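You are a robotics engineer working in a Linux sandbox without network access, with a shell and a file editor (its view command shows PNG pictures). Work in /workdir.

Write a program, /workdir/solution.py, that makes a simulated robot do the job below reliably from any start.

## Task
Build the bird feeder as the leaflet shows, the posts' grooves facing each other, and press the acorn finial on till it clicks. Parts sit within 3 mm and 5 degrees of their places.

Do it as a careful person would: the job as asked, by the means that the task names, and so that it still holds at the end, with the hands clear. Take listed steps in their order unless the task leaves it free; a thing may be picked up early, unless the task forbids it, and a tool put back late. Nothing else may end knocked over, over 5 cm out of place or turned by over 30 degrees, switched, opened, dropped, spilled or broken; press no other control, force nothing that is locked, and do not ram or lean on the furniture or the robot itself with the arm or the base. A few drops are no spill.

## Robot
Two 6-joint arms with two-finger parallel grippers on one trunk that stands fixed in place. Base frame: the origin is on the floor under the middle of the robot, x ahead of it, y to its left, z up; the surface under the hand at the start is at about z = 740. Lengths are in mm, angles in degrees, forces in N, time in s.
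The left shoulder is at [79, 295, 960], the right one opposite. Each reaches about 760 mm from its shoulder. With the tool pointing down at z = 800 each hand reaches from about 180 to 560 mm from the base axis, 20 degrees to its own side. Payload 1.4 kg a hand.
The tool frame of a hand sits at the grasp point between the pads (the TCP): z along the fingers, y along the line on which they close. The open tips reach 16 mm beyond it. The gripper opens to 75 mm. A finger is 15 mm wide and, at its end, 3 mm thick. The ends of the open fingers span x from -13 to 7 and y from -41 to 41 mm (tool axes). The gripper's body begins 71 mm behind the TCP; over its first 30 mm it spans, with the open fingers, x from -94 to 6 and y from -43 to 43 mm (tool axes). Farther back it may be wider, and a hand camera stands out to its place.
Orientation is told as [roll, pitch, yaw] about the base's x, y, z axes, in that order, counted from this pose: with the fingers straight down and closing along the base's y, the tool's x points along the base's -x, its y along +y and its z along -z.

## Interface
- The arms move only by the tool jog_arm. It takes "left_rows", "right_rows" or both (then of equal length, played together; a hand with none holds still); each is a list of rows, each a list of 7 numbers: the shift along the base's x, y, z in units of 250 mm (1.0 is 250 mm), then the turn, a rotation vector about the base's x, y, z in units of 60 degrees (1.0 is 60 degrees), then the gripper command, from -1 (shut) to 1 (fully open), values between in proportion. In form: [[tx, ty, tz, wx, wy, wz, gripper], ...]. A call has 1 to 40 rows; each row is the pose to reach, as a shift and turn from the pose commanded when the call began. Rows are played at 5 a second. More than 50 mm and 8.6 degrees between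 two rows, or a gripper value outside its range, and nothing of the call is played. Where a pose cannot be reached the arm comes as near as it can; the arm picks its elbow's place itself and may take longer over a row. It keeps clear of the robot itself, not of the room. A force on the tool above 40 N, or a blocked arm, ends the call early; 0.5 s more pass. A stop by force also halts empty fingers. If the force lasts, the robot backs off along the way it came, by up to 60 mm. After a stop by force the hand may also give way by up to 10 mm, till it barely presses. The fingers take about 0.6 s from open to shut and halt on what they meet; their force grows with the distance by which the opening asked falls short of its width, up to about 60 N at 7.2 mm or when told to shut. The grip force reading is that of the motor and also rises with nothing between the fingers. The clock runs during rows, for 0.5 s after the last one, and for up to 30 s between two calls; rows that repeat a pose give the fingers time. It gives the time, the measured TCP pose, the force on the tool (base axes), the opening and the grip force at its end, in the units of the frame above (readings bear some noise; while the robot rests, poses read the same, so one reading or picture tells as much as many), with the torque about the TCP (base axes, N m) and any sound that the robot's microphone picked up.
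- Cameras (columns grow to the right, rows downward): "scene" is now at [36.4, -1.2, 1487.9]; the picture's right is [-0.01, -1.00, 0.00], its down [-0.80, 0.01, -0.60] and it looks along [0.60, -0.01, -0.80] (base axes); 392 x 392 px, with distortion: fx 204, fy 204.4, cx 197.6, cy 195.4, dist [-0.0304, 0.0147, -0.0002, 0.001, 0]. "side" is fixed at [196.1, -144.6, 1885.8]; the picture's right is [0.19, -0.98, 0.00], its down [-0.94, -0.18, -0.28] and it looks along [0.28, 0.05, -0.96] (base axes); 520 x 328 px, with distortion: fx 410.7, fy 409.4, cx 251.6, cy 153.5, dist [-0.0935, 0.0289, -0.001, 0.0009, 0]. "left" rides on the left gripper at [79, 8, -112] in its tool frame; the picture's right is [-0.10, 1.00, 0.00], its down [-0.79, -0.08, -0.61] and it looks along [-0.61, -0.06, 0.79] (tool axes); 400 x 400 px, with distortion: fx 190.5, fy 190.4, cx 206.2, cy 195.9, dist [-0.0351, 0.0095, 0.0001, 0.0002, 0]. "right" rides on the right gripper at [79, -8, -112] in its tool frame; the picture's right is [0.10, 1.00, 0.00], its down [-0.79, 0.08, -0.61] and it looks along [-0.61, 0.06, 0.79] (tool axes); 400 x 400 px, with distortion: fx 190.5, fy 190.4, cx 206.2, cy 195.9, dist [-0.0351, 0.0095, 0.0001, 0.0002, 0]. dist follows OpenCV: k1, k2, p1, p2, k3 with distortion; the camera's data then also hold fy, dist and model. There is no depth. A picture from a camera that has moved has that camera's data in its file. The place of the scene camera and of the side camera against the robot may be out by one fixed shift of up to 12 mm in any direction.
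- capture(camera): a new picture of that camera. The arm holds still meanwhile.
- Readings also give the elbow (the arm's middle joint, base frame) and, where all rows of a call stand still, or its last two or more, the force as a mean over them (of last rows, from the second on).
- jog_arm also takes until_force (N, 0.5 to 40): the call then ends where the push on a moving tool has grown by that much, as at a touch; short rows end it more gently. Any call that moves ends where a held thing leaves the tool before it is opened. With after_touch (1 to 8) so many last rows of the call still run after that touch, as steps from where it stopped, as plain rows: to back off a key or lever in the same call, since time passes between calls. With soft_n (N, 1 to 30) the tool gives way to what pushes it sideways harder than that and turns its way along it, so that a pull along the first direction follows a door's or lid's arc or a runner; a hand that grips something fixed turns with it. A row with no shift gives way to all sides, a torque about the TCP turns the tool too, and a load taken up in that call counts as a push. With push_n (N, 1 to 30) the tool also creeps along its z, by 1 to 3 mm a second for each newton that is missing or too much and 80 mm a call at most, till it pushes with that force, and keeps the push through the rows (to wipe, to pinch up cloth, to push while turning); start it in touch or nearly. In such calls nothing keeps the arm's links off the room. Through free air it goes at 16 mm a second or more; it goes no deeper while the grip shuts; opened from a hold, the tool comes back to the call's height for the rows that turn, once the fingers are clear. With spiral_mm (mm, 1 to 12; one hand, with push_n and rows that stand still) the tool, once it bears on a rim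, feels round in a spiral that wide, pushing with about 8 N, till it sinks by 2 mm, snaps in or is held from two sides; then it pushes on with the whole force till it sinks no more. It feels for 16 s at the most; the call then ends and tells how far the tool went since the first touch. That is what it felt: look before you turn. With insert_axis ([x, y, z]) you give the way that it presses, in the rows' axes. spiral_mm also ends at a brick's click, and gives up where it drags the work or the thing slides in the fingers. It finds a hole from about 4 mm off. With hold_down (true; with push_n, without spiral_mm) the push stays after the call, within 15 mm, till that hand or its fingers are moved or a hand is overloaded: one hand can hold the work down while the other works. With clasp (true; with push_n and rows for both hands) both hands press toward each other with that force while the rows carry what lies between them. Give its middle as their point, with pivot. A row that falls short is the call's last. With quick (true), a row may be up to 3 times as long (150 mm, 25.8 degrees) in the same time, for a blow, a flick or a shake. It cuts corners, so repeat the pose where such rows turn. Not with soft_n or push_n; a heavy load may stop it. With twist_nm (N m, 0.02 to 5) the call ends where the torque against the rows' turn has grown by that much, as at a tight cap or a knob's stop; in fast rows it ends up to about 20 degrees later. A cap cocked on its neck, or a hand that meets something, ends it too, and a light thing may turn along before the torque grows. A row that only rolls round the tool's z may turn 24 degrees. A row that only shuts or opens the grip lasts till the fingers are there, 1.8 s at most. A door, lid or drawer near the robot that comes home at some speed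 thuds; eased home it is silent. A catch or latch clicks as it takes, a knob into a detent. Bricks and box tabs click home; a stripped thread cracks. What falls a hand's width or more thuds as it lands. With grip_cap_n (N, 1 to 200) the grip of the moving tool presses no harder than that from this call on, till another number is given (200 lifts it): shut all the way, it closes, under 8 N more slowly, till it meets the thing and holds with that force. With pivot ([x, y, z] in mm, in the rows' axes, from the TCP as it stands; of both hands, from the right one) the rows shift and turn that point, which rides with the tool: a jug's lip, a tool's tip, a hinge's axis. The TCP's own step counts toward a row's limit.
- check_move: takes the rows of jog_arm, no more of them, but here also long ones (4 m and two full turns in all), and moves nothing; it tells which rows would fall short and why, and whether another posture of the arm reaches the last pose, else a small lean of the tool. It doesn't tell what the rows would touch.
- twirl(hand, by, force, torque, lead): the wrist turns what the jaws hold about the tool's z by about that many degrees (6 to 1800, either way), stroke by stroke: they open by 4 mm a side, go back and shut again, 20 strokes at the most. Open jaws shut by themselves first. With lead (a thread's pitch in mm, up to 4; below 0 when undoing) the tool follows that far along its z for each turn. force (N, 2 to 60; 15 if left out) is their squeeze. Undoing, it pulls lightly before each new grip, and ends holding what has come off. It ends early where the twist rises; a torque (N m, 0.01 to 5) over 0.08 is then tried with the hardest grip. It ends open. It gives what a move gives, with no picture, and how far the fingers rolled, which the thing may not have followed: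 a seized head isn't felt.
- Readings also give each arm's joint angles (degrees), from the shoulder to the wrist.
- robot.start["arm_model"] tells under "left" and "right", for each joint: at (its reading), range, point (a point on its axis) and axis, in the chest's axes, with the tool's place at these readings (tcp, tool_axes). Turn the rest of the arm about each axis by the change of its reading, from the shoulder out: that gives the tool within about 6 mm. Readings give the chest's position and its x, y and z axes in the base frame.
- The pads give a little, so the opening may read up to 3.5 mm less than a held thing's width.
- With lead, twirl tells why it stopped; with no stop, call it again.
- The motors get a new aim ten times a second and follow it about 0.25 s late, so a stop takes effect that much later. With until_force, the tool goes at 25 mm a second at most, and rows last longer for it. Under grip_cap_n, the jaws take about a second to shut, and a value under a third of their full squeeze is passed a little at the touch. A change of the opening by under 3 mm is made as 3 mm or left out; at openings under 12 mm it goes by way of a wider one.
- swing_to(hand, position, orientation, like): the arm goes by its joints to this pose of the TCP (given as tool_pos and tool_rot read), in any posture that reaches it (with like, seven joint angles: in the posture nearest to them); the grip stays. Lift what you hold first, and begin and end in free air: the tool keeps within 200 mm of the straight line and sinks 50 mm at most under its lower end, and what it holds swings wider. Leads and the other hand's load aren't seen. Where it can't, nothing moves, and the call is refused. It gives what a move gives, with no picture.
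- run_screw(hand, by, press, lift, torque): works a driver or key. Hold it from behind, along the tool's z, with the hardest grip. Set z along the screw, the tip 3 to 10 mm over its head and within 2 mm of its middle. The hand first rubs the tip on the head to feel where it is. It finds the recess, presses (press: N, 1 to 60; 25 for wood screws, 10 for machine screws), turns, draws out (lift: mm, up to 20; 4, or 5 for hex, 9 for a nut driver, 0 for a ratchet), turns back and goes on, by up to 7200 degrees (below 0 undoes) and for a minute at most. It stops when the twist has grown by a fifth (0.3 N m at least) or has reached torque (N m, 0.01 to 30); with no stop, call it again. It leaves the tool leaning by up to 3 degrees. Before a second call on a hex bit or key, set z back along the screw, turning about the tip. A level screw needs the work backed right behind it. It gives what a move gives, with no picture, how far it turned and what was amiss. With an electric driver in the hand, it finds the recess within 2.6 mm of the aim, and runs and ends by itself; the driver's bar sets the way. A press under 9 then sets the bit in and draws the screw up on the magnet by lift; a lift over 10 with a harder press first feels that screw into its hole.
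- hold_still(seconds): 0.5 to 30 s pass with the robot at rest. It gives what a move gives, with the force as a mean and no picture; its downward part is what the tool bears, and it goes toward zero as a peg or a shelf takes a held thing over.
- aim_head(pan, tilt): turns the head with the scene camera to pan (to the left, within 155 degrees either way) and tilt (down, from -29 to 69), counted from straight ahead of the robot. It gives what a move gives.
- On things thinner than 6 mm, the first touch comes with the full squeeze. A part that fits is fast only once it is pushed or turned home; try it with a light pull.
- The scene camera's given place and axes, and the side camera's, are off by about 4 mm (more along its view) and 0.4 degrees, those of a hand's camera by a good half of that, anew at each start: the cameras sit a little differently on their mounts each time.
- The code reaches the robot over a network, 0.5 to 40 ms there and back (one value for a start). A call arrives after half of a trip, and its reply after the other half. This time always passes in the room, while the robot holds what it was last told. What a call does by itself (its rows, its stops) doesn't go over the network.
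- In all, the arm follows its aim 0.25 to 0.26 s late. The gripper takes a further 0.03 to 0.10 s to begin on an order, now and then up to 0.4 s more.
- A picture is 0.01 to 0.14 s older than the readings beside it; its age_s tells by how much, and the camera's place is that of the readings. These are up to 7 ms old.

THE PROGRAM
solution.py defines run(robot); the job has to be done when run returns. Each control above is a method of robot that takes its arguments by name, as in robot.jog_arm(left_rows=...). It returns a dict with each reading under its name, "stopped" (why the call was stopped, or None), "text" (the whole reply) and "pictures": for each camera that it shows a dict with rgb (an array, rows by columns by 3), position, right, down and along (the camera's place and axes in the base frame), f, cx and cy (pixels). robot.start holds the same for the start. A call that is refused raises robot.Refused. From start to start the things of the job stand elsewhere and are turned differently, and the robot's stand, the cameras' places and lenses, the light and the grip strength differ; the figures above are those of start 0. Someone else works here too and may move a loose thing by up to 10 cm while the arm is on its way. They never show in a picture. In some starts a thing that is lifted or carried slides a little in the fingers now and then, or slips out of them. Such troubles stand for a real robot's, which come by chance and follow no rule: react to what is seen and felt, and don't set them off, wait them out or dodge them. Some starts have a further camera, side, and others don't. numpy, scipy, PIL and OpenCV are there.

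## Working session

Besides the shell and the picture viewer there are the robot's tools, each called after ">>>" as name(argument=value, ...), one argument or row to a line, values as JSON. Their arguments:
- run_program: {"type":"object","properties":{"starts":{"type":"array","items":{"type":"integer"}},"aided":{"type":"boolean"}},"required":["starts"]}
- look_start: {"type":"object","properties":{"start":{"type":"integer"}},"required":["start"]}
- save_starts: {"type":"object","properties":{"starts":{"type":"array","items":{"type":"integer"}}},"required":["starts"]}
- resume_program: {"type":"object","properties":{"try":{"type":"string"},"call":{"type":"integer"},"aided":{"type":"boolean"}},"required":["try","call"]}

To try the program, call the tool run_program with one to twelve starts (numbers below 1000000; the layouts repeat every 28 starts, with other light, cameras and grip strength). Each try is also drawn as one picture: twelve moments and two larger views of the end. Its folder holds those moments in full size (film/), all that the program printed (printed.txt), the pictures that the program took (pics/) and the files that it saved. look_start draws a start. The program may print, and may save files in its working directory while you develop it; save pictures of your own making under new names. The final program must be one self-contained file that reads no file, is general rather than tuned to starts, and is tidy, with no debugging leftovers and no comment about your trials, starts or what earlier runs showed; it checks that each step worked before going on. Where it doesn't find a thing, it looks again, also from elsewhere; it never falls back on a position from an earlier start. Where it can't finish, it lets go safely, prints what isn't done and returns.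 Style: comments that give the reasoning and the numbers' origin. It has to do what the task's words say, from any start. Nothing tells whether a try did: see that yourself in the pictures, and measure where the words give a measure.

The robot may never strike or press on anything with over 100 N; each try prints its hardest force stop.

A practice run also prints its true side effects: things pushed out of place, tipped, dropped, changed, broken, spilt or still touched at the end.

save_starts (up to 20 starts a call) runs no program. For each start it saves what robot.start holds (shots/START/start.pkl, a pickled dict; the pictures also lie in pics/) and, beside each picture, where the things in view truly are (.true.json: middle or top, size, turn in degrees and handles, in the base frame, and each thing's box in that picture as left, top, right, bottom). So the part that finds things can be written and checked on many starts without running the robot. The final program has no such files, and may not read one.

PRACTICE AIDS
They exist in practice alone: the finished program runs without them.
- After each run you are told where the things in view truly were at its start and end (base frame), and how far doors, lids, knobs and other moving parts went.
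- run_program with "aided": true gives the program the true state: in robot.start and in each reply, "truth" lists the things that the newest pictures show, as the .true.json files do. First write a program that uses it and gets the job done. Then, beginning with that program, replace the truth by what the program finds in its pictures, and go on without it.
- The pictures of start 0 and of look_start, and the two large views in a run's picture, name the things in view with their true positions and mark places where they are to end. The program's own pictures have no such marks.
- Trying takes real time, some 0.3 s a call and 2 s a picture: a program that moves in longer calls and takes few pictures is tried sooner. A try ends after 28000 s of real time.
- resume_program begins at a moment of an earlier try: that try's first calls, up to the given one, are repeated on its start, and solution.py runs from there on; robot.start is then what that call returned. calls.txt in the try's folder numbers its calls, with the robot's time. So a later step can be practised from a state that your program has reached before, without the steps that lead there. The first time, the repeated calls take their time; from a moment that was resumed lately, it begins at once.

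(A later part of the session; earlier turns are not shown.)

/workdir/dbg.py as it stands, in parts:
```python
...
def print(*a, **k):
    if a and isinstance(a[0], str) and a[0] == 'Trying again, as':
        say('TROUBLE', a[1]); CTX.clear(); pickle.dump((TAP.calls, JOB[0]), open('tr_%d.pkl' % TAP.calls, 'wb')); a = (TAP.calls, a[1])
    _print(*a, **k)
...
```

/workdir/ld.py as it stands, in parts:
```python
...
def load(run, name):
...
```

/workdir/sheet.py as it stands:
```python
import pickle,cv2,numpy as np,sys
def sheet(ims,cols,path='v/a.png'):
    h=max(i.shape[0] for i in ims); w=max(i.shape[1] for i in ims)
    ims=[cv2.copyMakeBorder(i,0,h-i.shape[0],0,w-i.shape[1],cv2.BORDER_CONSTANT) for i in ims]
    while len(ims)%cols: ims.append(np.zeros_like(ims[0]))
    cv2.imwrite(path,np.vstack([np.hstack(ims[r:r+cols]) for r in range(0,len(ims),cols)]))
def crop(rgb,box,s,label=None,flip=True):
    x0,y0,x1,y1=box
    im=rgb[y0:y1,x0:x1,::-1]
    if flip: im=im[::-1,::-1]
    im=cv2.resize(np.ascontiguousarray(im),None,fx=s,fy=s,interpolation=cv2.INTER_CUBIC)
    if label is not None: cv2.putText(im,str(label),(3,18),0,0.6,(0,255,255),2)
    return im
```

View /workdir/runs/028_start120/film.png

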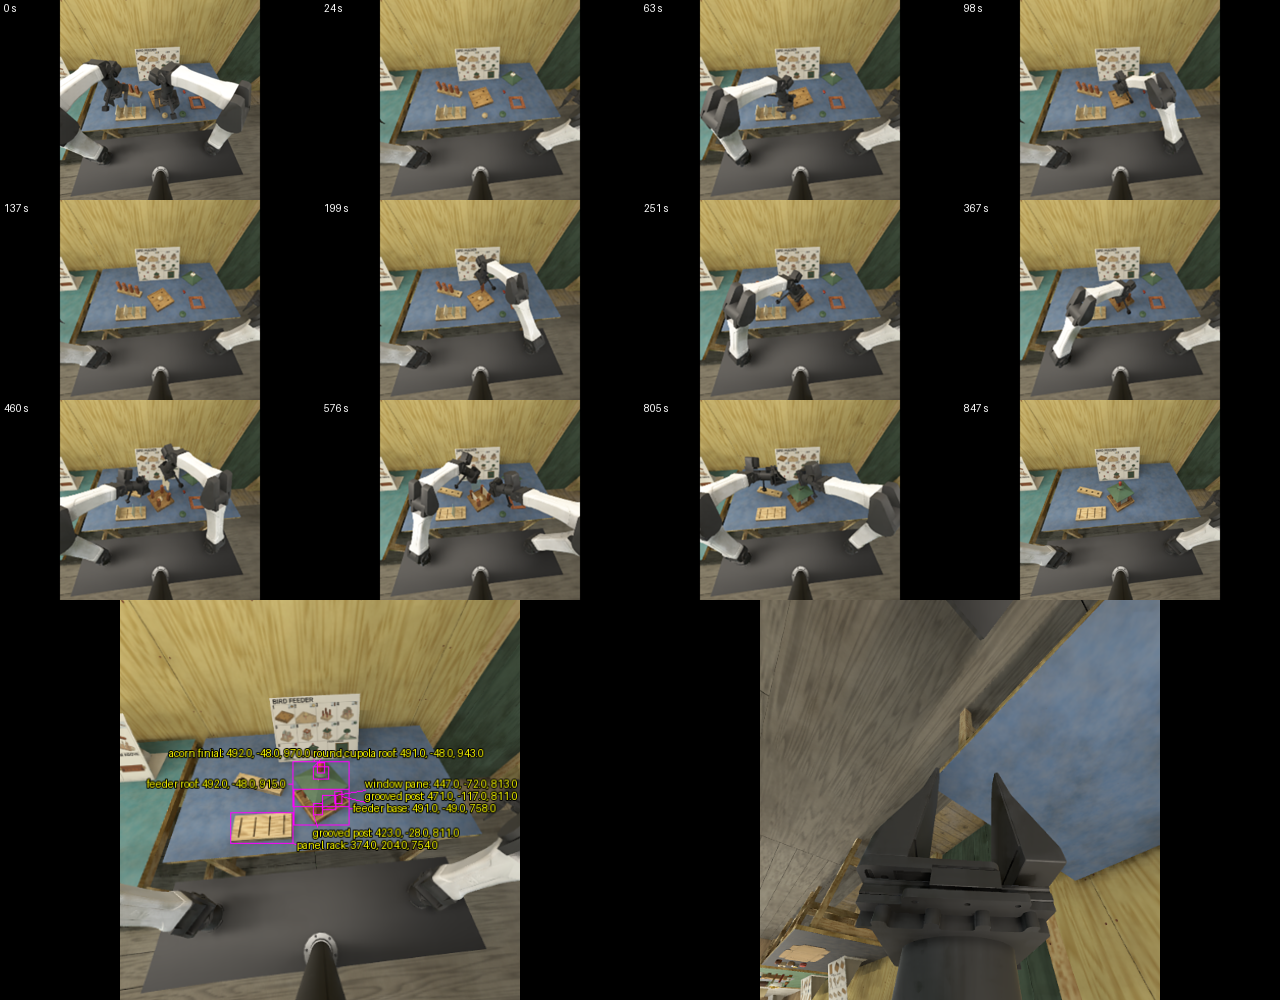

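View /workdir/start0/pics/000_scene.png

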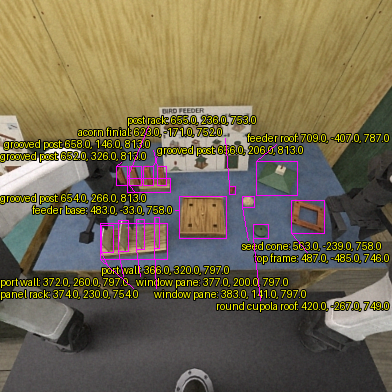

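```bash
cd /workdir; ls v | head -50; ls runs/028_start120 runs/028_start120/pics | head -30; cat show.py
```

```text
a.png
a1.png
a2.png
a3.png
all_a.png
all_b.png
b.png
runs/028_start120:
calls.pkl
calls.txt
ck_00.key
ck_00.pkl
ck_01.key
ck_01.pkl
ck_02.key
ck_02.pkl
ck_03.key
ck_03.pkl
ck_04.key
ck_04.pkl
ck_05.key
ck_05.pkl
ck_06.key
ck_06.pkl
ck_07.key
ck_07.pkl
ck_08.key
ck_08.pkl
ck_09.key
ck_09.pkl
ck_10.key
ck_10.pkl
ck_11.key
ck_11.pkl
ck_12.key
ck_12.pkl
ck_13.key
"""show.py RUN n n n ... [-s scale] [-b x0,y0,x1,y1] [-r]: sheet of the program's pictures with the fitted edges"""
import sys,pickle,glob,cv2,numpy as np
from sheet import sheet
a=sys.argv[1:]; run=glob.glob('runs/%s*'%a.pop(0))[0]; s=1.5; box=(60,20,340,260); raw=False; cols=None
def opt(f):
    if f in a: i=a.index(f); v=a[i+1]; del a[i:i+2]; return v
s=float(opt('-s') or s); b=opt('-b'); box=tuple(map(int,b.split(','))) if b else box; cols=opt('-c')
if '-r' in a: a.remove('-r'); raw=True
S=pickle.load(open(run+'/shots.pkl','rb')); ims=[]
ns=[n for x in a for n in (range(int(x.split('-')[0]),int(x.split('-')[1])+1) if '-' in x else [int(x)])]
for n in ns:
    if n>=len(S): break
    call,(cam,p),pts=S[n]
    im=cv2.resize(np.ascontiguousarray(p['rgb'][...,::-1]),None,fx=s,fy=s,interpolation=cv2.INTER_CUBIC)
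    for P,seen in ([] if raw else pts):
        for q in ((P+.5)*s-.5).round().astype(int): cv2.circle(im,tuple(q),0 if s<2.5 else 1,(0,255,255) if seen else (255,0,255),-1)
    bx=box if cam!='scene' or b else (60,70,340,310)
    im=im[int(bx[1]*s):int(bx[3]*s),int(bx[0]*s):int(bx[2]*s)]
    if cam!='scene': im=np.ascontiguousarray(im[::-1,::-1])
    cv2.putText(im,'%d %s c%d'%(n,cam[0],call),(3,14),0,0.5,(0,255,0),1); ims.append(im)
sheet(ims,int(cols or max(1,min(len(ims),1700//ims[0].shape[1]))))
```

```bash
cd /workdir && python3 - <<'E'
import pickle,glob,cv2,numpy as np,sys
from sheet import sheet
import lib
# best close views of the leaflet and of the bare base among the stored hand pictures
best=[]
for r in sorted(glob.glob('runs/028_*')):
    S=pickle.load(open(r+'/shots.pkl','rb'))
    for n,(call,(cam,p),pts) in enumerate(S):
        if cam=='scene': continue
        rgb=np.asarray(p['rgb']).astype(int); w=((rgb.min(2)>150)&(rgb.max(2)-rgb.min(2)<28)).astype(np.uint8)
        pos,al=np.array(p['position']),np.array(p['along'])
        to=np.array([850,0,870])-pos
        if to@al/np.linalg.norm(to)>0.85: best.append((w.sum(),r,n,np.linalg.norm(to)))
best.sort(reverse=True); print(best[:4])
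ims=[]
for _,r,n,_ in best[:2]:
    p=pickle.load(open(r+'/shots.pkl','rb'))[n][1][1]
    ims.append(np.ascontiguousarray(cv2.resize(np.asarray(p['rgb'])[...,::-1],None,fx=2,fy=2,interpolation=cv2.INTER_CUBIC)[::-1,::-1]))
sheet(ims,2)
E
cp v/a.png v/b.png; python3 show.py 028_start125 1-4 -r -s 1.6 -b 40,0,360,300 -c 2
```

```text
[(np.uint64(22986), 'runs/028_start124', 85, np.float64(369.7356352855375)), (np.uint64(22304), 'runs/028_start129', 26, np.float64(393.31103467866245)), (np.uint64(22065), 'runs/028_start129', 25, np.float64(395.0109998468397)), (np.uint64(21249), 'runs/028_start121', 7, np.float64(417.7635814668388))]
```

View /workdir/v/b.png

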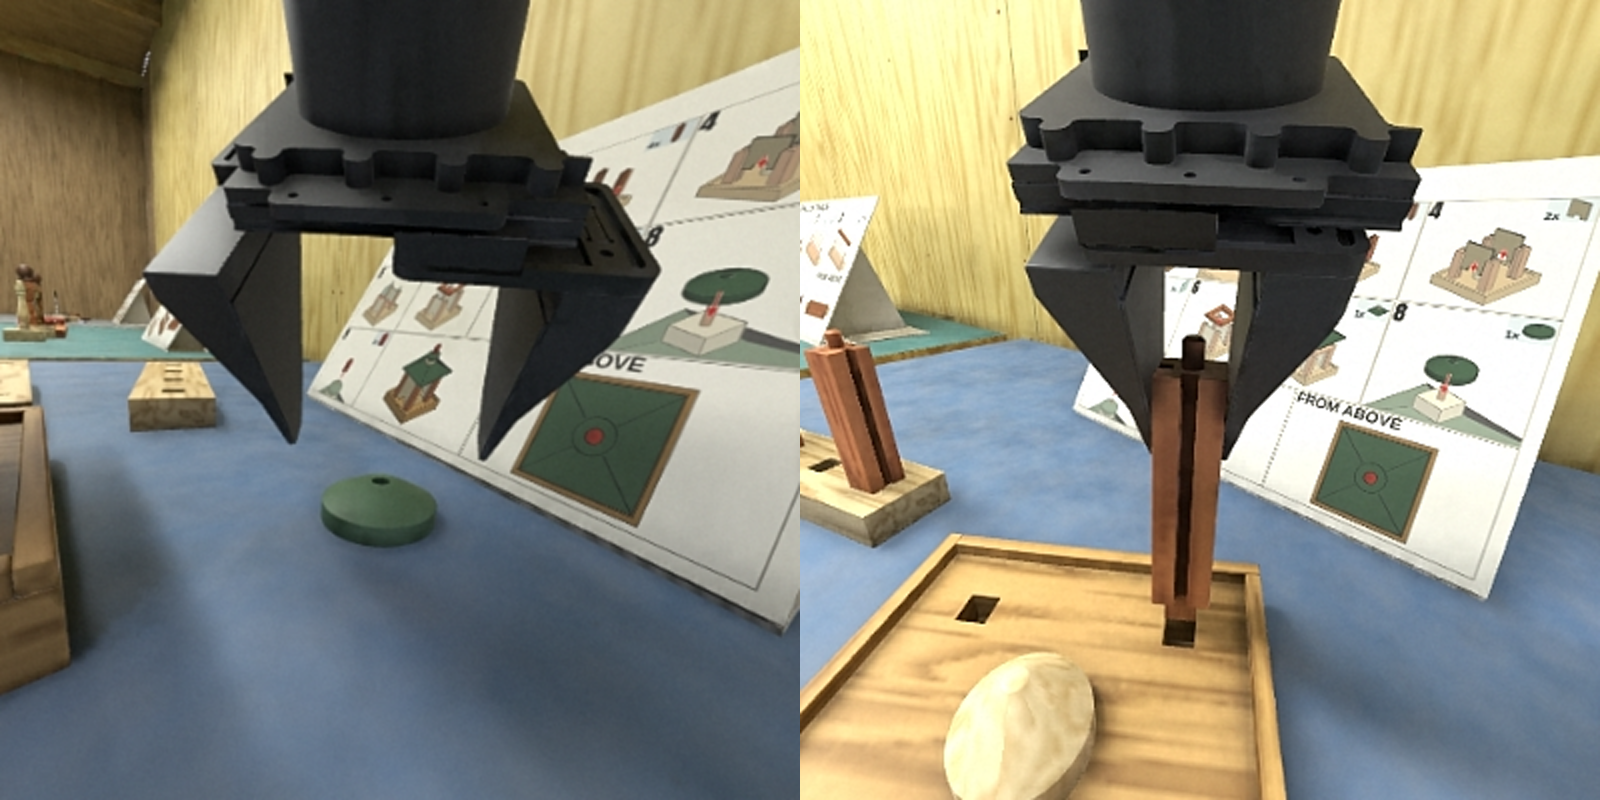

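View /workdir/v/a.png

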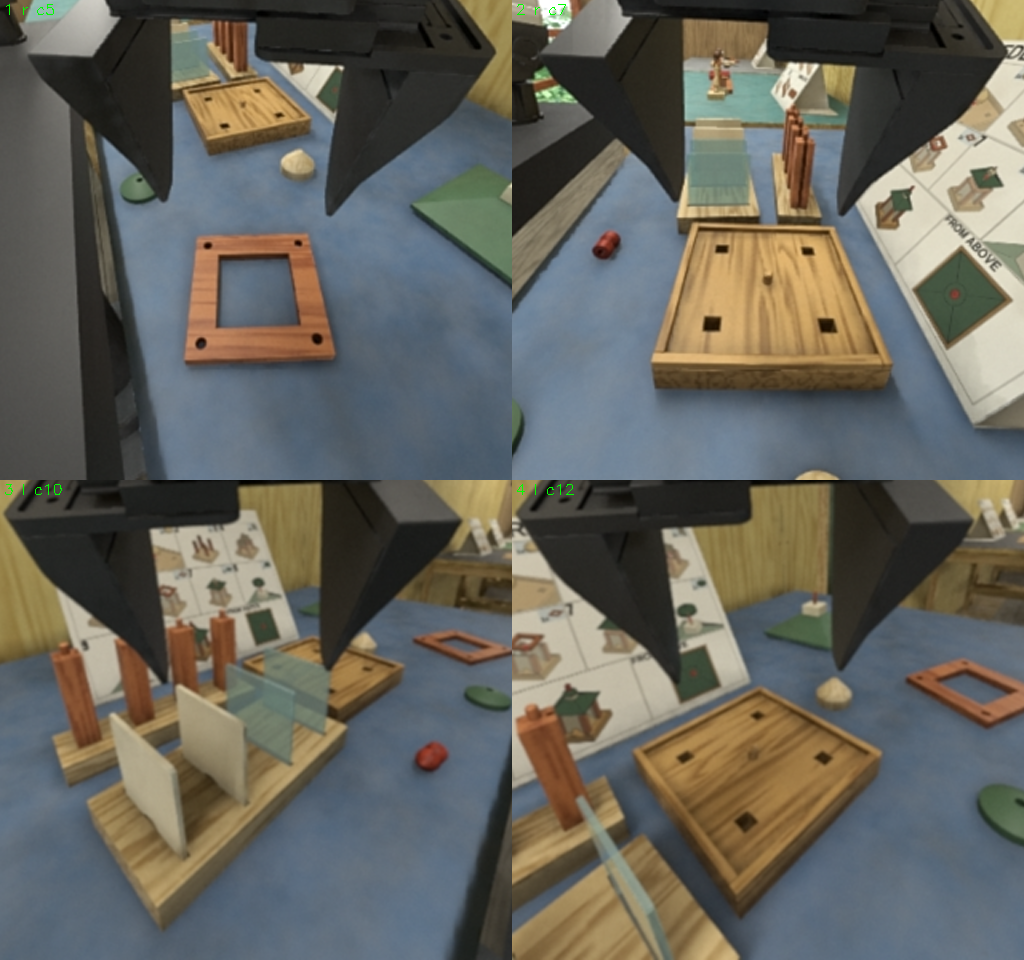

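>>> run_program(
  starts=[112,113,114,115,116,117,130,131,132,133,134,139],
)

```text
start 112: the program ran to its end; ended at 802 s after 379 calls; force stops 0; side effects: none; picture: runs/029_start112/film.png
truly, at the start (base frame, mm): feeder base middle [483.0, -33.0, 758.0], turned -1.0 degrees; seed cone middle [563.0, -239.0, 758.0], turned -150.0 degrees; grooved post middle [652.0, 326.0, 813.0], turned -88.0 degrees; grooved post middle [654.0, 266.0, 813.0], turned -88.0 degrees; grooved post middle [656.0, 206.0, 813.0], turned -88.0 degrees; grooved post middle [658.0, 146.0, 813.0], turned -88.0 degrees; port wall middle [366.0, 320.0, 797.0], turned 5.0 degrees; window pane middle [377.0, 200.0, 797.0], turned 5.0 degrees; port wall middle [372.0, 260.0, 797.0], turned 5.0 degrees; window pane middle [383.0, 141.0, 797.0], turned 5.0 degrees; top frame middle [487.0, -485.0, 746.0], turned -113.0 degrees; feeder roof middle [709.0, -407.0, 787.0], turned 60.0 degrees; round cupola roof middle [419.0, -267.0, 749.0], turned -95.0 degrees; acorn finial middle [623.0, -171.0, 752.0], turned -22.0 degrees; panel rack middle [374.0, 230.0, 754.0], turned -85.0 degrees; post rack middle [655.0, 236.0, 753.0], turned -88.0 degrees
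truly, at the end (base frame, mm): feeder base middle [444.0, -34.0, 758.0], turned 11.0 degrees; seed cone middle [444.0, -34.0, 782.0], turned -98.0 degrees; grooved post middle [385.0, 5.0, 811.0], turned -79.0 degrees; grooved post middle [405.0, -93.0, 811.0], turned 10.0 degrees; grooved post middle [483.0, 25.0, 811.0], turned -168.0 degrees; grooved post middle [503.0, -73.0, 811.0], turned 101.0 degrees; port wall middle [434.0, 15.0, 813.0], turned 11.0 degrees; window pane middle [395.0, -44.0, 813.0], turned -78.0 degrees; port wall middle [454.0, -83.0, 813.0], turned 11.0 degrees; window pane middle [494.0, -25.0, 813.0], turned -79.0 degrees; top frame middle [444.0, -34.0, 870.0], turned -79.0 degrees; feeder roof middle [444.0, -35.0, 915.0], turned 101.0 degrees; round cupola roof middle [443.0, -35.0, 943.0], turned -66.0 degrees; acorn finial middle [444.0, -35.0, 970.0], turned -160.0 degrees; panel rack middle [374.0, 230.0, 754.0], turned -85.0 degrees
190 the base is not where it was
The feeder is built, and the acorn has clicked.
calls 379 pics 109 sim 802 real 1090 cpu 61

start 113: the program ran to its end; ended at 672 s after 343 calls; force stops 0; side effects: none; picture: runs/029_start113/film.png
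truly, at the start (base frame, mm): feeder base middle [420.0, -60.0, 758.0], turned -1.0 degrees; seed cone middle [570.0, 86.0, 758.0], turned -31.0 degrees; grooved post middle [475.0, 438.0, 813.0], turned -76.0 degrees; grooved post middle [490.0, 380.0, 813.0], turned -76.0 degrees; grooved post middle [504.0, 322.0, 813.0], turned -76.0 degrees; grooved post middle [519.0, 264.0, 813.0], turned -76.0 degrees; port wall middle [356.0, 350.0, 797.0], turned -4.0 degrees; window pane middle [348.0, 230.0, 797.0], turned -4.0 degrees; port wall middle [352.0, 290.0, 797.0], turned -4.0 degrees; window pane middle [343.0, 170.0, 797.0], turned -4.0 degrees; top frame middle [400.0, -289.0, 746.0], turned 5.0 degrees; feeder roof middle [678.0, -262.0, 787.0], turned 72.0 degrees; round cupola roof middle [613.0, -86.0, 749.0], turned 11.0 degrees; acorn finial middle [620.0, 3.0, 752.0], turned -60.0 degrees; panel rack middle [350.0, 260.0, 754.0], turned -94.0 degrees; post rack middle [497.0, 351.0, 753.0], turned -76.0 degrees
truly, at the end (base frame, mm): feeder base middle [420.0, -60.0, 758.0], turned -1.0 degrees; seed cone middle [420.0, -60.0, 782.0], turned -52.0 degrees; grooved post middle [371.0, -9.0, 811.0], turned -91.0 degrees; grooved post middle [369.0, -109.0, 811.0], turned -1.0 degrees; grooved post middle [471.0, -11.0, 811.0], turned 180.0 degrees; grooved post middle [469.0, -112.0, 811.0], turned 89.0 degrees; port wall middle [470.0, -62.0, 813.0], turned -91.0 degrees; window pane middle [420.0, -10.0, 813.0], turned -1.0 degrees; port wall middle [370.0, -59.0, 813.0], turned -91.0 degrees; window pane middle [418.0, -110.0, 813.0], turned -1.0 degrees; top frame middle [420.0, -60.0, 870.0], turned -2.0 degrees; feeder roof middle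 [420.0, -60.0, 915.0], turned 88.0 degrees; round cupola roof middle [419.0, -61.0, 943.0], turned 54.0 degrees; acorn finial middle [420.0, -60.0, 970.0], turned -165.0 degrees; panel rack middle [350.0, 260.0, 754.0], turned -94.0 degrees; post rack middle [497.0, 351.0, 753.0], turned -76.0 degrees
The feeder is built, and the acorn has clicked.
calls 343 pics 95 sim 672 real 914 cpu 41

start 114: the program ran to its end; ended at 611 s after 287 calls; force stops 0; side effects: none; picture: runs/029_start114/film.png
truly, at the start (base frame, mm): feeder base middle [376.0, -16.0, 758.0], turned 116.0 degrees; seed cone middle [516.0, -189.0, 758.0], turned 18.0 degrees; grooved post middle [437.0, 346.0, 813.0], turned -81.0 degrees; grooved post middle [446.0, 287.0, 813.0], turned -81.0 degrees; grooved post middle [455.0, 227.0, 813.0], turned -81.0 degrees; grooved post middle [464.0, 168.0, 813.0], turned -81.0 degrees; port wall middle [311.0, 357.0, 797.0], turned -17.0 degrees; window pane middle [276.0, 242.0, 797.0], turned -17.0 degrees; port wall middle [293.0, 299.0, 797.0], turned -17.0 degrees; window pane middle [259.0, 184.0, 797.0], turned -17.0 degrees; top frame middle [326.0, -362.0, 746.0], turned 77.0 degrees; feeder roof middle [539.0, -450.0, 787.0], turned -101.0 degrees; round cupola roof middle [403.0, -232.0, 749.0], turned 15.0 degrees; acorn finial middle [527.0, 27.0, 752.0], turned -88.0 degrees; panel rack middle [285.0, 270.0, 754.0], turned -107.0 degrees; post rack middle [451.0, 257.0, 753.0], turned -81.0 degrees
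truly, at the end (base frame, mm): feeder base middle [376.0, -16.0, 758.0], turned 116.0 degrees; seed cone middle [376.0, -16.0, 782.0], turned 35.0 degrees; grooved post middle [309.0, 7.0, 811.0], turned -63.0 degrees; grooved post middle [399.0, 51.0, 811.0], turned -153.0 degrees; grooved post middle [444.0, -39.0, 811.0], turned 116.0 degrees; grooved post middle [354.0, -83.0, 811.0], turned 26.0 degrees; port wall middle [398.0, -61.0, 813.0], turned 26.0 degrees; window pane middle [422.0, 6.0, 813.0], turned -64.0 degrees; port wall middle [354.0, 29.0, 813.0], turned -154.0 degrees; window pane middle [332.0, -38.0, 813.0], turned -64.0 degrees; top frame middle [376.0, -16.0, 870.0], turned -154.0 degrees; feeder roof middle [376.0, -16.0, 915.0], turned -63.0 degrees; round cupola roof middle [376.0, -16.0, 943.0], turned 40.0 degrees; acorn finial middle [376.0, -16.0, 970.0], turned -169.0 degrees; panel rack middle [285.0, 270.0, 754.0], turned -107.0 degrees; post rack middle [450.0, 257.0, 753.0], turned -81.0 degrees
The feeder is built, and the acorn has clicked.
calls 287 pics 81 sim 611 real 854 cpu 37

start 115: the program ran to its end; ended at 740 s after 372 calls; force stops 0; side effects: none; picture: runs/029_start115/film.png
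truly, at the start (base frame, mm): feeder base middle [519.0, -35.0, 758.0], turned 179.0 degrees; seed cone middle [340.0, -59.0, 758.0], turned 132.0 degrees; grooved post middle [628.0, 308.0, 813.0], turned -111.0 degrees; grooved post middle [606.0, 252.0, 813.0], turned -111.0 degrees; grooved post middle [584.0, 196.0, 813.0], turned -111.0 degrees; grooved post middle [562.0, 140.0, 813.0], turned -111.0 degrees; port wall middle [447.0, 315.0, 797.0], turned -5.0 degrees; window pane middle [437.0, 195.0, 797.0], turned -5.0 degrees; port wall middle [442.0, 255.0, 797.0], turned -5.0 degrees; window pane middle [432.0, 136.0, 797.0], turned -5.0 degrees; top frame middle [345.0, -336.0, 746.0], turned 95.0 degrees; feeder roof middle [542.0, -489.0, 787.0], turned -9.0 degrees; round cupola roof middle [531.0, -223.0, 749.0], turned -140.0 degrees; acorn finial middle [469.0, -356.0, 752.0], turned -177.0 degrees; panel rack middle [440.0, 225.0, 754.0], turned -95.0 degrees; post rack middle [595.0, 224.0, 753.0], turned -111.0 degrees
truly, at the end (base frame, mm): feeder base middle [477.0, -38.0, 758.0], turned -168.0 degrees; seed cone middle [478.0, -37.0, 782.0], turned 144.0 degrees; grooved post middle [418.0, 2.0, 811.0], turned -78.0 degrees; grooved post middle [438.0, -97.0, 811.0], turned 11.0 degrees; grooved post middle [516.0, 22.0, 811.0], turned -168.0 degrees; grooved post middle [536.0, -76.0, 811.0], turned 102.0 degrees; port wall middle [487.0, -86.0, 813.0], turned 12.0 degrees; window pane middle [527.0, -26.0, 813.0], turned -78.0 degrees; port wall middle [466.0, 12.0, 813.0], turned 12.0 degrees; window pane middle [429.0, -47.0, 813.0], turned -78.0 degrees; top frame middle [477.0, -37.0, 870.0], turned 102.0 degrees; feeder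 roof middle [476.0, -36.0, 915.0], turned 12.0 degrees; round cupola roof middle [476.0, -37.0, 943.0], turned -108.0 degrees; acorn finial middle [476.0, -36.0, 970.0], turned -150.0 degrees; panel rack middle [440.0, 225.0, 754.0], turned -95.0 degrees
The feeder is built, and the acorn has clicked.
calls 372 pics 98 sim 740 real 955 cpu 49

start 116: the program ran to its end; ended at 738 s after 346 calls; force stops 0; side effects: none; picture: runs/029_start116/film.png
truly, at the start (base frame, mm): feeder base middle [446.0, -40.0, 758.0], turned -1.0 degrees; seed cone middle [628.0, -173.0, 758.0], turned -121.0 degrees; grooved post middle [606.0, 275.0, 813.0], turned -78.0 degrees; grooved post middle [619.0, 216.0, 813.0], turned -78.0 degrees; grooved post middle [631.0, 158.0, 813.0], turned -78.0 degrees; grooved post middle [643.0, 99.0, 813.0], turned -78.0 degrees; port wall middle [376.0, 327.0, 797.0], turned -10.0 degrees; window pane middle [355.0, 208.0, 797.0], turned -10.0 degrees; port wall middle [365.0, 267.0, 797.0], turned -10.0 degrees; window pane middle [345.0, 149.0, 797.0], turned -10.0 degrees; top frame middle [459.0, -355.0, 746.0], turned -112.0 degrees; feeder roof middle [716.0, -363.0, 787.0], turned -126.0 degrees; round cupola roof middle [361.0, -196.0, 749.0], turned -124.0 degrees; acorn finial middle [592.0, -41.0, 752.0], turned -1.0 degrees; panel rack middle [360.0, 238.0, 754.0], turned -100.0 degrees; post rack middle [625.0, 187.0, 753.0], turned -78.0 degrees
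truly, at the end (base frame, mm): feeder base middle [446.0, -40.0, 758.0], turned -1.0 degrees; seed cone middle [446.0, -41.0, 782.0], turned -101.0 degrees; grooved post middle [495.0, -91.0, 811.0], turned 89.0 degrees; grooved post middle [497.0, 9.0, 811.0], turned 179.0 degrees; grooved post middle [395.0, -89.0, 811.0], turned -2.0 degrees; grooved post middle [397.0, 11.0, 811.0], turned -92.0 degrees; port wall middle [496.0, -42.0, 813.0], turned -91.0 degrees; window pane middle [447.0, 9.0, 813.0], turned -1.0 degrees; port wall middle [396.0, -40.0, 813.0], turned -91.0 degrees; window pane middle [445.0, -91.0, 813.0], turned -1.0 degrees; top frame middle [445.0, -41.0, 870.0], turned -91.0 degrees; feeder roof middle [445.0, -42.0, 915.0], turned -91.0 degrees; round cupola roof middle [445.0, -42.0, 943.0], turned -165.0 degrees; acorn finial middle [445.0, -42.0, 970.0], turned 149.0 degrees; panel rack middle [360.0, 238.0, 754.0], turned -100.0 degrees
189 the base is not where it was
The feeder is built, and the acorn has clicked.
calls 346 pics 99 sim 738 real 1013 cpu 50

start 117: the program ran to its end; ended at 776 s after 387 calls; force stops 0; side effects: none; picture: runs/029_start117/film.png
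truly, at the start (base frame, mm): feeder base middle [409.0, -7.0, 758.0], turned -152.0 degrees; seed cone middle [509.0, -185.0, 758.0], turned 19.0 degrees; grooved post middle [634.0, 345.0, 813.0], turned -87.0 degrees; grooved post middle [638.0, 286.0, 813.0], turned -87.0 degrees; grooved post middle [641.0, 226.0, 813.0], turned -87.0 degrees; grooved post middle [645.0, 166.0, 813.0], turned -87.0 degrees; port wall middle [466.0, 406.0, 797.0], turned -4.0 degrees; window pane middle [457.0, 286.0, 797.0], turned -4.0 degrees; port wall middle [461.0, 346.0, 797.0], turned -4.0 degrees; window pane middle [453.0, 226.0, 797.0], turned -4.0 degrees; top frame middle [347.0, -341.0, 746.0], turned 179.0 degrees; feeder roof middle [562.0, -425.0, 787.0], turned -88.0 degrees; round cupola roof middle [604.0, -55.0, 749.0], turned -92.0 degrees; acorn finial middle [566.0, -274.0, 752.0], turned 94.0 degrees; panel rack middle [459.0, 316.0, 754.0], turned -94.0 degrees
truly, at the end (base frame, mm): feeder base middle [409.0, -7.0, 758.0], turned -152.0 degrees; seed cone middle [409.0, -7.0, 782.0], turned 35.0 degrees; grooved post middle [342.0, 14.0, 811.0], turned -62.0 degrees; grooved post middle [430.0, 61.0, 811.0], turned -152.0 degrees; grooved post middle [389.0, -74.0, 811.0], turned 28.0 degrees; grooved post middle [477.0, -27.0, 811.0], turned 118.0 degrees; port wall middle [387.0, 38.0, 813.0], turned 28.0 degrees; window pane middle [366.0, -30.0, 813.0], turned -62.0 degrees; port wall middle [434.0, -50.0, 813.0], turned 28.0 degrees; window pane middle [454.0, 16.0, 813.0], turned -62.0 degrees; top frame middle [410.0, -7.0, 870.0], turned -152.0 degrees; feeder roof middle [410.0, -8.0, 915.0], turned -62.0 degrees; round cupola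 roof middle [411.0, -8.0, 943.0], turned -84.0 degrees; acorn finial middle [410.0, -8.0, 970.0], turned 153.0 degrees; panel rack middle [459.0, 316.0, 754.0], turned -94.0 degrees
311 the cupola is not where it was
337 the acorn is not where it was
The feeder is built, and the acorn has clicked.
calls 387 pics 109 sim 776 real 1060 cpu 51

start 130: the program ran to its end; ended at 743 s after 363 calls; force stops 0; side effects: none; picture: runs/029_start130/film.png
truly, at the start (base frame, mm): feeder base middle [457.0, -24.0, 758.0], turned 113.0 degrees; seed cone middle [467.0, -255.0, 758.0], turned -96.0 degrees; grooved post middle [606.0, 338.0, 813.0], turned -89.0 degrees; grooved post middle [607.0, 278.0, 813.0], turned -89.0 degrees; grooved post middle [609.0, 218.0, 813.0], turned -89.0 degrees; grooved post middle [610.0, 158.0, 813.0], turned -89.0 degrees; port wall middle [369.0, 324.0, 797.0], turned 24.0 degrees; window pane middle [419.0, 215.0, 797.0], turned 24.0 degrees; port wall middle [394.0, 269.0, 797.0], turned 24.0 degrees; window pane middle [444.0, 160.0, 797.0], turned 24.0 degrees; top frame middle [347.0, -396.0, 746.0], turned -73.0 degrees; feeder roof middle [551.0, -436.0, 787.0], turned 78.0 degrees; round cupola roof middle [550.0, -214.0, 749.0], turned 120.0 degrees; acorn finial middle [343.0, -242.0, 752.0], turned 140.0 degrees; panel rack middle [407.0, 242.0, 754.0], turned -66.0 degrees
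truly, at the end (base frame, mm): feeder base middle [457.0, -25.0, 758.0], turned 113.0 degrees; seed cone middle [457.0, -24.0, 782.0], turned -65.0 degrees; grooved post middle [391.0, 2.0, 811.0], turned -65.0 degrees; grooved post middle [483.0, 42.0, 811.0], turned -157.0 degrees; grooved post middle [431.0, -91.0, 811.0], turned 22.0 degrees; grooved post middle [523.0, -50.0, 811.0], turned 113.0 degrees; port wall middle [438.0, 22.0, 813.0], turned 23.0 degrees; window pane middle [411.0, -43.0, 813.0], turned -67.0 degrees; port wall middle [478.0, -70.0, 813.0], turned 24.0 degrees; window pane middle [503.0, -4.0, 813.0], turned -67.0 degrees; top frame middle [457.0, -24.0, 870.0], turned -67.0 degrees; feeder roof middle [458.0, -23.0, 915.0], turned 113.0 degrees; round cupola roof middle [457.0, -23.0, 943.0], turned 141.0 degrees; acorn finial middle [458.0, -23.0, 970.0], turned -143.0 degrees; panel rack middle [407.0, 242.0, 754.0], turned -66.0 degrees
The feeder is built, and the acorn has clicked.
calls 363 pics 102 sim 743 real 1022 cpu 47

start 131: the program ran to its end; ended at 704 s after 343 calls; force stops 0; side effects: none; picture: runs/029_start131/film.png
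truly, at the start (base frame, mm): feeder base middle [400.0, -40.0, 758.0], turned 76.0 degrees; seed cone middle [558.0, 64.0, 758.0], turned -74.0 degrees; grooved post middle [569.0, 403.0, 813.0], turned -72.0 degrees; grooved post middle [587.0, 346.0, 813.0], turned -72.0 degrees; grooved post middle [606.0, 289.0, 813.0], turned -72.0 degrees; grooved post middle [624.0, 232.0, 813.0], turned -72.0 degrees; port wall middle [409.0, 325.0, 797.0], turned -4.0 degrees; window pane middle [400.0, 205.0, 797.0], turned -4.0 degrees; port wall middle [405.0, 265.0, 797.0], turned -4.0 degrees; window pane middle [396.0, 145.0, 797.0], turned -4.0 degrees; top frame middle [385.0, -416.0, 746.0], turned 0.0 degrees; feeder roof middle [569.0, -341.0, 787.0], turned -71.0 degrees; round cupola roof middle [610.0, -65.0, 749.0], turned 54.0 degrees; acorn finial middle [322.0, -197.0, 752.0], turned 22.0 degrees; panel rack middle [402.0, 235.0, 754.0], turned -94.0 degrees
truly, at the end (base frame, mm): feeder base middle [400.0, -40.0, 758.0], turned 76.0 degrees; seed cone middle [400.0, -39.0, 782.0], turned -130.0 degrees; grooved post middle [340.0, -77.0, 811.0], turned -14.0 degrees; grooved post middle [437.0, -101.0, 811.0], turned 76.0 degrees; grooved post middle [461.0, -3.0, 811.0], turned 166.0 degrees; grooved post middle [363.0, 21.0, 811.0], turned -104.0 degrees; port wall middle [352.0, -29.0, 813.0], turned -104.0 degrees; window pane middle [413.0, 9.0, 813.0], turned -14.0 degrees; port wall middle [448.0, -53.0, 813.0], turned -104.0 degrees; window pane middle [388.0, -89.0, 813.0], turned -14.0 degrees; top frame middle [401.0, -40.0, 870.0], turned 76.0 degrees; feeder roof middle [401.0, -41.0, 915.0], turned -14.0 degrees; round cupola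 roof middle [401.0, -42.0, 943.0], turned 42.0 degrees; acorn finial middle [401.0, -41.0, 970.0], turned 146.0 degrees; panel rack middle [402.0, 235.0, 754.0], turned -94.0 degrees
The feeder is built, and the acorn has clicked.
calls 343 pics 98 sim 704 real 945 cpu 45

start 132: the program ran to its end; ended at 757 s after 354 calls; force stops 0; side effects: none; picture: runs/029_start132/film.png
truly, at the start (base frame, mm): feeder base middle [477.0, -29.0, 758.0], turned 98.0 degrees; seed cone middle [287.0, -245.0, 758.0], turned -152.0 degrees; grooved post middle [515.0, 312.0, 813.0], turned -84.0 degrees; grooved post middle [522.0, 253.0, 813.0], turned -84.0 degrees; grooved post middle [528.0, 193.0, 813.0], turned -84.0 degrees; grooved post middle [535.0, 134.0, 813.0], turned -84.0 degrees; port wall middle [296.0, 326.0, 797.0], turned 6.0 degrees; window pane middle [309.0, 207.0, 797.0], turned 6.0 degrees; port wall middle [302.0, 266.0, 797.0], turned 6.0 degrees; window pane middle [316.0, 147.0, 797.0], turned 6.0 degrees; top frame middle [427.0, -429.0, 746.0], turned 20.0 degrees; feeder roof middle [657.0, -358.0, 787.0], turned 161.0 degrees; round cupola roof middle [283.0, 21.0, 749.0], turned -167.0 degrees; acorn finial middle [456.0, -202.0, 752.0], turned -51.0 degrees; panel rack middle [306.0, 236.0, 754.0], turned -84.0 degrees; post rack middle [525.0, 223.0, 753.0], turned -84.0 degrees
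truly, at the end (base frame, mm): feeder base middle [477.0, -29.0, 758.0], turned 98.0 degrees; seed cone middle [476.0, -30.0, 782.0], turned 34.0 degrees; grooved post middle [420.0, 13.0, 811.0], turned -82.0 degrees; grooved post middle [519.0, 28.0, 811.0], turned -172.0 degrees; grooved post middle [533.0, -72.0, 811.0], turned 98.0 degrees; grooved post middle [434.0, -86.0, 811.0], turned 8.0 degrees; port wall middle [427.0, -36.0, 813.0], turned -82.0 degrees; window pane middle [470.0, 21.0, 813.0], turned 8.0 degrees; port wall middle [526.0, -21.0, 813.0], turned -82.0 degrees; window pane middle [484.0, -79.0, 813.0], turned 8.0 degrees; top frame middle [477.0, -29.0, 870.0], turned 8.0 degrees; feeder roof middle [477.0, -29.0, 915.0], turned -172.0 degrees; round cupola roof middle [477.0, -29.0, 943.0], turned 140.0 degrees; acorn finial middle [477.0, -29.0, 970.0], turned -163.0 degrees; panel rack middle [305.0, 236.0, 754.0], turned -84.0 degrees
The feeder is built, and the acorn has clicked.
calls 354 pics 99 sim 757 real 1023 cpu 57

start 133: the program ran to its end; ended at 802 s after 386 calls; force stops 0; side effects: none; picture: runs/029_start133/film.png
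truly, at the start (base frame, mm): feeder base middle [485.0, -59.0, 758.0], turned -102.0 degrees; seed cone middle [418.0, -286.0, 758.0], turned 120.0 degrees; grooved post middle [519.0, 332.0, 813.0], turned -92.0 degrees; grooved post middle [517.0, 272.0, 813.0], turned -92.0 degrees; grooved post middle [516.0, 212.0, 813.0], turned -92.0 degrees; grooved post middle [514.0, 152.0, 813.0], turned -92.0 degrees; port wall middle [312.0, 337.0, 797.0], turned 17.0 degrees; window pane middle [346.0, 222.0, 797.0], turned 17.0 degrees; port wall middle [329.0, 279.0, 797.0], turned 17.0 degrees; window pane middle [364.0, 164.0, 797.0], turned 17.0 degrees; top frame middle [272.0, -392.0, 746.0], turned -73.0 degrees; feeder roof middle [474.0, -482.0, 787.0], turned -2.0 degrees; round cupola roof middle [310.0, -257.0, 749.0], turned 51.0 degrees; acorn finial middle [343.0, -156.0, 752.0], turned 99.0 degrees; panel rack middle [338.0, 251.0, 754.0], turned -73.0 degrees; leaflet middle [723.0, -57.0, 873.0], turned -93.0 degrees
truly, at the end (base frame, mm): feeder base middle [468.0, -30.0, 758.0], turned -75.0 degrees; seed cone middle [469.0, -30.0, 782.0], turned 175.0 degrees; grooved post middle [407.0, 6.0, 811.0], turned -75.0 degrees; grooved post middle [433.0, -91.0, 811.0], turned 13.0 degrees; grooved post middle [504.0, 32.0, 811.0], turned -165.0 degrees; grooved post middle [530.0, -65.0, 811.0], turned 103.0 degrees; port wall middle [455.0, 19.0, 813.0], turned 14.0 degrees; window pane middle [421.0, -43.0, 813.0], turned -75.0 degrees; port wall middle [481.0, -79.0, 813.0], turned 15.0 degrees; window pane middle [517.0, -18.0, 813.0], turned -75.0 degrees; top frame middle [468.0, -30.0, 870.0], turned -165.0 degrees; feeder roof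 middle [468.0, -30.0, 915.0], turned 15.0 degrees; round cupola roof middle [468.0, -31.0, 943.0], turned 145.0 degrees; acorn finial middle [468.0, -30.0, 970.0], turned -149.0 degrees; panel rack middle [338.0, 251.0, 754.0], turned -73.0 degrees
124 the left arm cannot reach
The feeder is built, and the acorn has clicked.
calls 386 pics 106 sim 802 real 1081 cpu 58

start 134: the program ran to its end; ended at 981 s after 454 calls; force stops 0; side effects: none; picture: runs/029_start134/film.png
truly, at the start (base frame, mm): feeder base middle [559.0, -67.0, 758.0], turned -94.0 degrees; seed cone middle [367.0, -186.0, 758.0], turned 100.0 degrees; grooved post middle [566.0, 259.0, 813.0], turned -93.0 degrees; grooved post middle [563.0, 199.0, 813.0], turned -93.0 degrees; grooved post middle [560.0, 139.0, 813.0], turned -93.0 degrees; grooved post middle [557.0, 79.0, 813.0], turned -93.0 degrees; port wall middle [413.0, 341.0, 797.0], turned -3.0 degrees; window pane middle [407.0, 222.0, 797.0], turned -3.0 degrees; port wall middle [410.0, 282.0, 797.0], turned -3.0 degrees; window pane middle [404.0, 162.0, 797.0], turned -3.0 degrees; top frame middle [420.0, -390.0, 746.0], turned -75.0 degrees; feeder roof middle [637.0, -499.0, 787.0], turned 140.0 degrees; round cupola roof middle [457.0, -235.0, 749.0], turned 14.0 degrees; acorn finial middle [391.0, -117.0, 752.0], turned -50.0 degrees; panel rack middle [409.0, 252.0, 754.0], turned -93.0 degrees; post rack middle [561.0, 169.0, 753.0], turned -93.0 degrees
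truly, at the end (base frame, mm): feeder base middle [485.0, -88.0, 758.0], turned -136.0 degrees; seed cone middle [486.0, -87.0, 782.0], turned 69.0 degrees; grooved post middle [414.0, -87.0, 811.0], turned -46.0 degrees; grooved post middle [487.0, -17.0, 811.0], turned -137.0 degrees; grooved post middle [556.0, -89.0, 811.0], turned 134.0 degrees; grooved post middle [484.0, -159.0, 811.0], turned 44.0 degrees; port wall middle [450.0, -53.0, 813.0], turned 43.0 degrees; port wall middle [520.0, -125.0, 813.0], turned 45.0 degrees; top frame middle [485.0, -88.0, 870.0], turned -46.0 degrees; feeder roof middle [486.0, -89.0, 915.0], turned -136.0 degrees; round cupola roof middle [485.0, -89.0, 943.0], turned 39.0 degrees; acorn finial middle [741.0, 190.0, 753.0], turned 74.0 degrees; panel rack middle [408.0, 252.0, 754.0], turned -93.0 degrees
431 the acorn is not where it was
448 the acorn is not where it was
453 no hand can bring the acorn to its place
453 no hand can bring the acorn to its place
453 no hand can bring the acorn to its place
453 no hand can bring the acorn to its place
453 no hand can bring the acorn to its place
453 no hand can bring the acorn to its place
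453 no hand can bring the acorn to its place
Giving up, as no hand can bring the acorn to its place. Not done: acorn, the acorn's click
calls 454 pics 126 sim 981 real 1360 cpu 200

start 139: the program ran to its end; ended at 762 s after 383 calls; force stops 0; side effects: none; picture: runs/029_start139/film.png
truly, at the start (base frame, mm): feeder base middle [490.0, -89.0, 758.0], turned -78.0 degrees; seed cone middle [396.0, -335.0, 758.0], turned -178.0 degrees; grooved post middle [712.0, 188.0, 813.0], turned -106.0 degrees; grooved post middle [696.0, 130.0, 813.0], turned -106.0 degrees; grooved post middle [680.0, 72.0, 813.0], turned -106.0 degrees; grooved post middle [663.0, 15.0, 813.0], turned -106.0 degrees; port wall middle [445.0, 266.0, 797.0], turned 24.0 degrees; window pane middle [495.0, 157.0, 797.0], turned 24.0 degrees; port wall middle [470.0, 211.0, 797.0], turned 24.0 degrees; window pane middle [519.0, 102.0, 797.0], turned 24.0 degrees; top frame middle [423.0, -468.0, 746.0], turned 110.0 degrees; feeder roof middle [632.0, -377.0, 787.0], turned -63.0 degrees; round cupola roof middle [439.0, -252.0, 749.0], turned -172.0 degrees; acorn finial middle [717.0, -121.0, 752.0], turned -93.0 degrees; panel rack middle [482.0, 184.0, 754.0], turned -66.0 degrees
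truly, at the end (base frame, mm): feeder base middle [490.0, -89.0, 758.0], turned -78.0 degrees; seed cone middle [490.0, -89.0, 782.0], turned -154.0 degrees; grooved post middle [430.0, -50.0, 811.0], turned -78.0 degrees; grooved post middle [529.0, -30.0, 811.0], turned -168.0 degrees; grooved post middle [451.0, -148.0, 811.0], turned 12.0 degrees; grooved post middle [549.0, -128.0, 811.0], turned 102.0 degrees; port wall middle [539.0, -78.0, 813.0], turned -78.0 degrees; window pane middle [500.0, -137.0, 813.0], turned 12.0 degrees; port wall middle [440.0, -98.0, 813.0], turned -79.0 degrees; window pane middle [480.0, -39.0, 813.0], turned 12.0 degrees; top frame middle [490.0, -88.0, 870.0], turned -168.0 degrees; feeder roof middle [490.0, -88.0, 915.0], turned -78.0 degrees; round cupola roof middle [490.0, -88.0, 943.0], turned 128.0 degrees; acorn finial middle [490.0, -88.0, 970.0], turned 137.0 degrees
41 the acorn is not where it was
The feeder is built, and the acorn has clicked.
calls 383 pics 104 sim 762 real 1053 cpu 47
```

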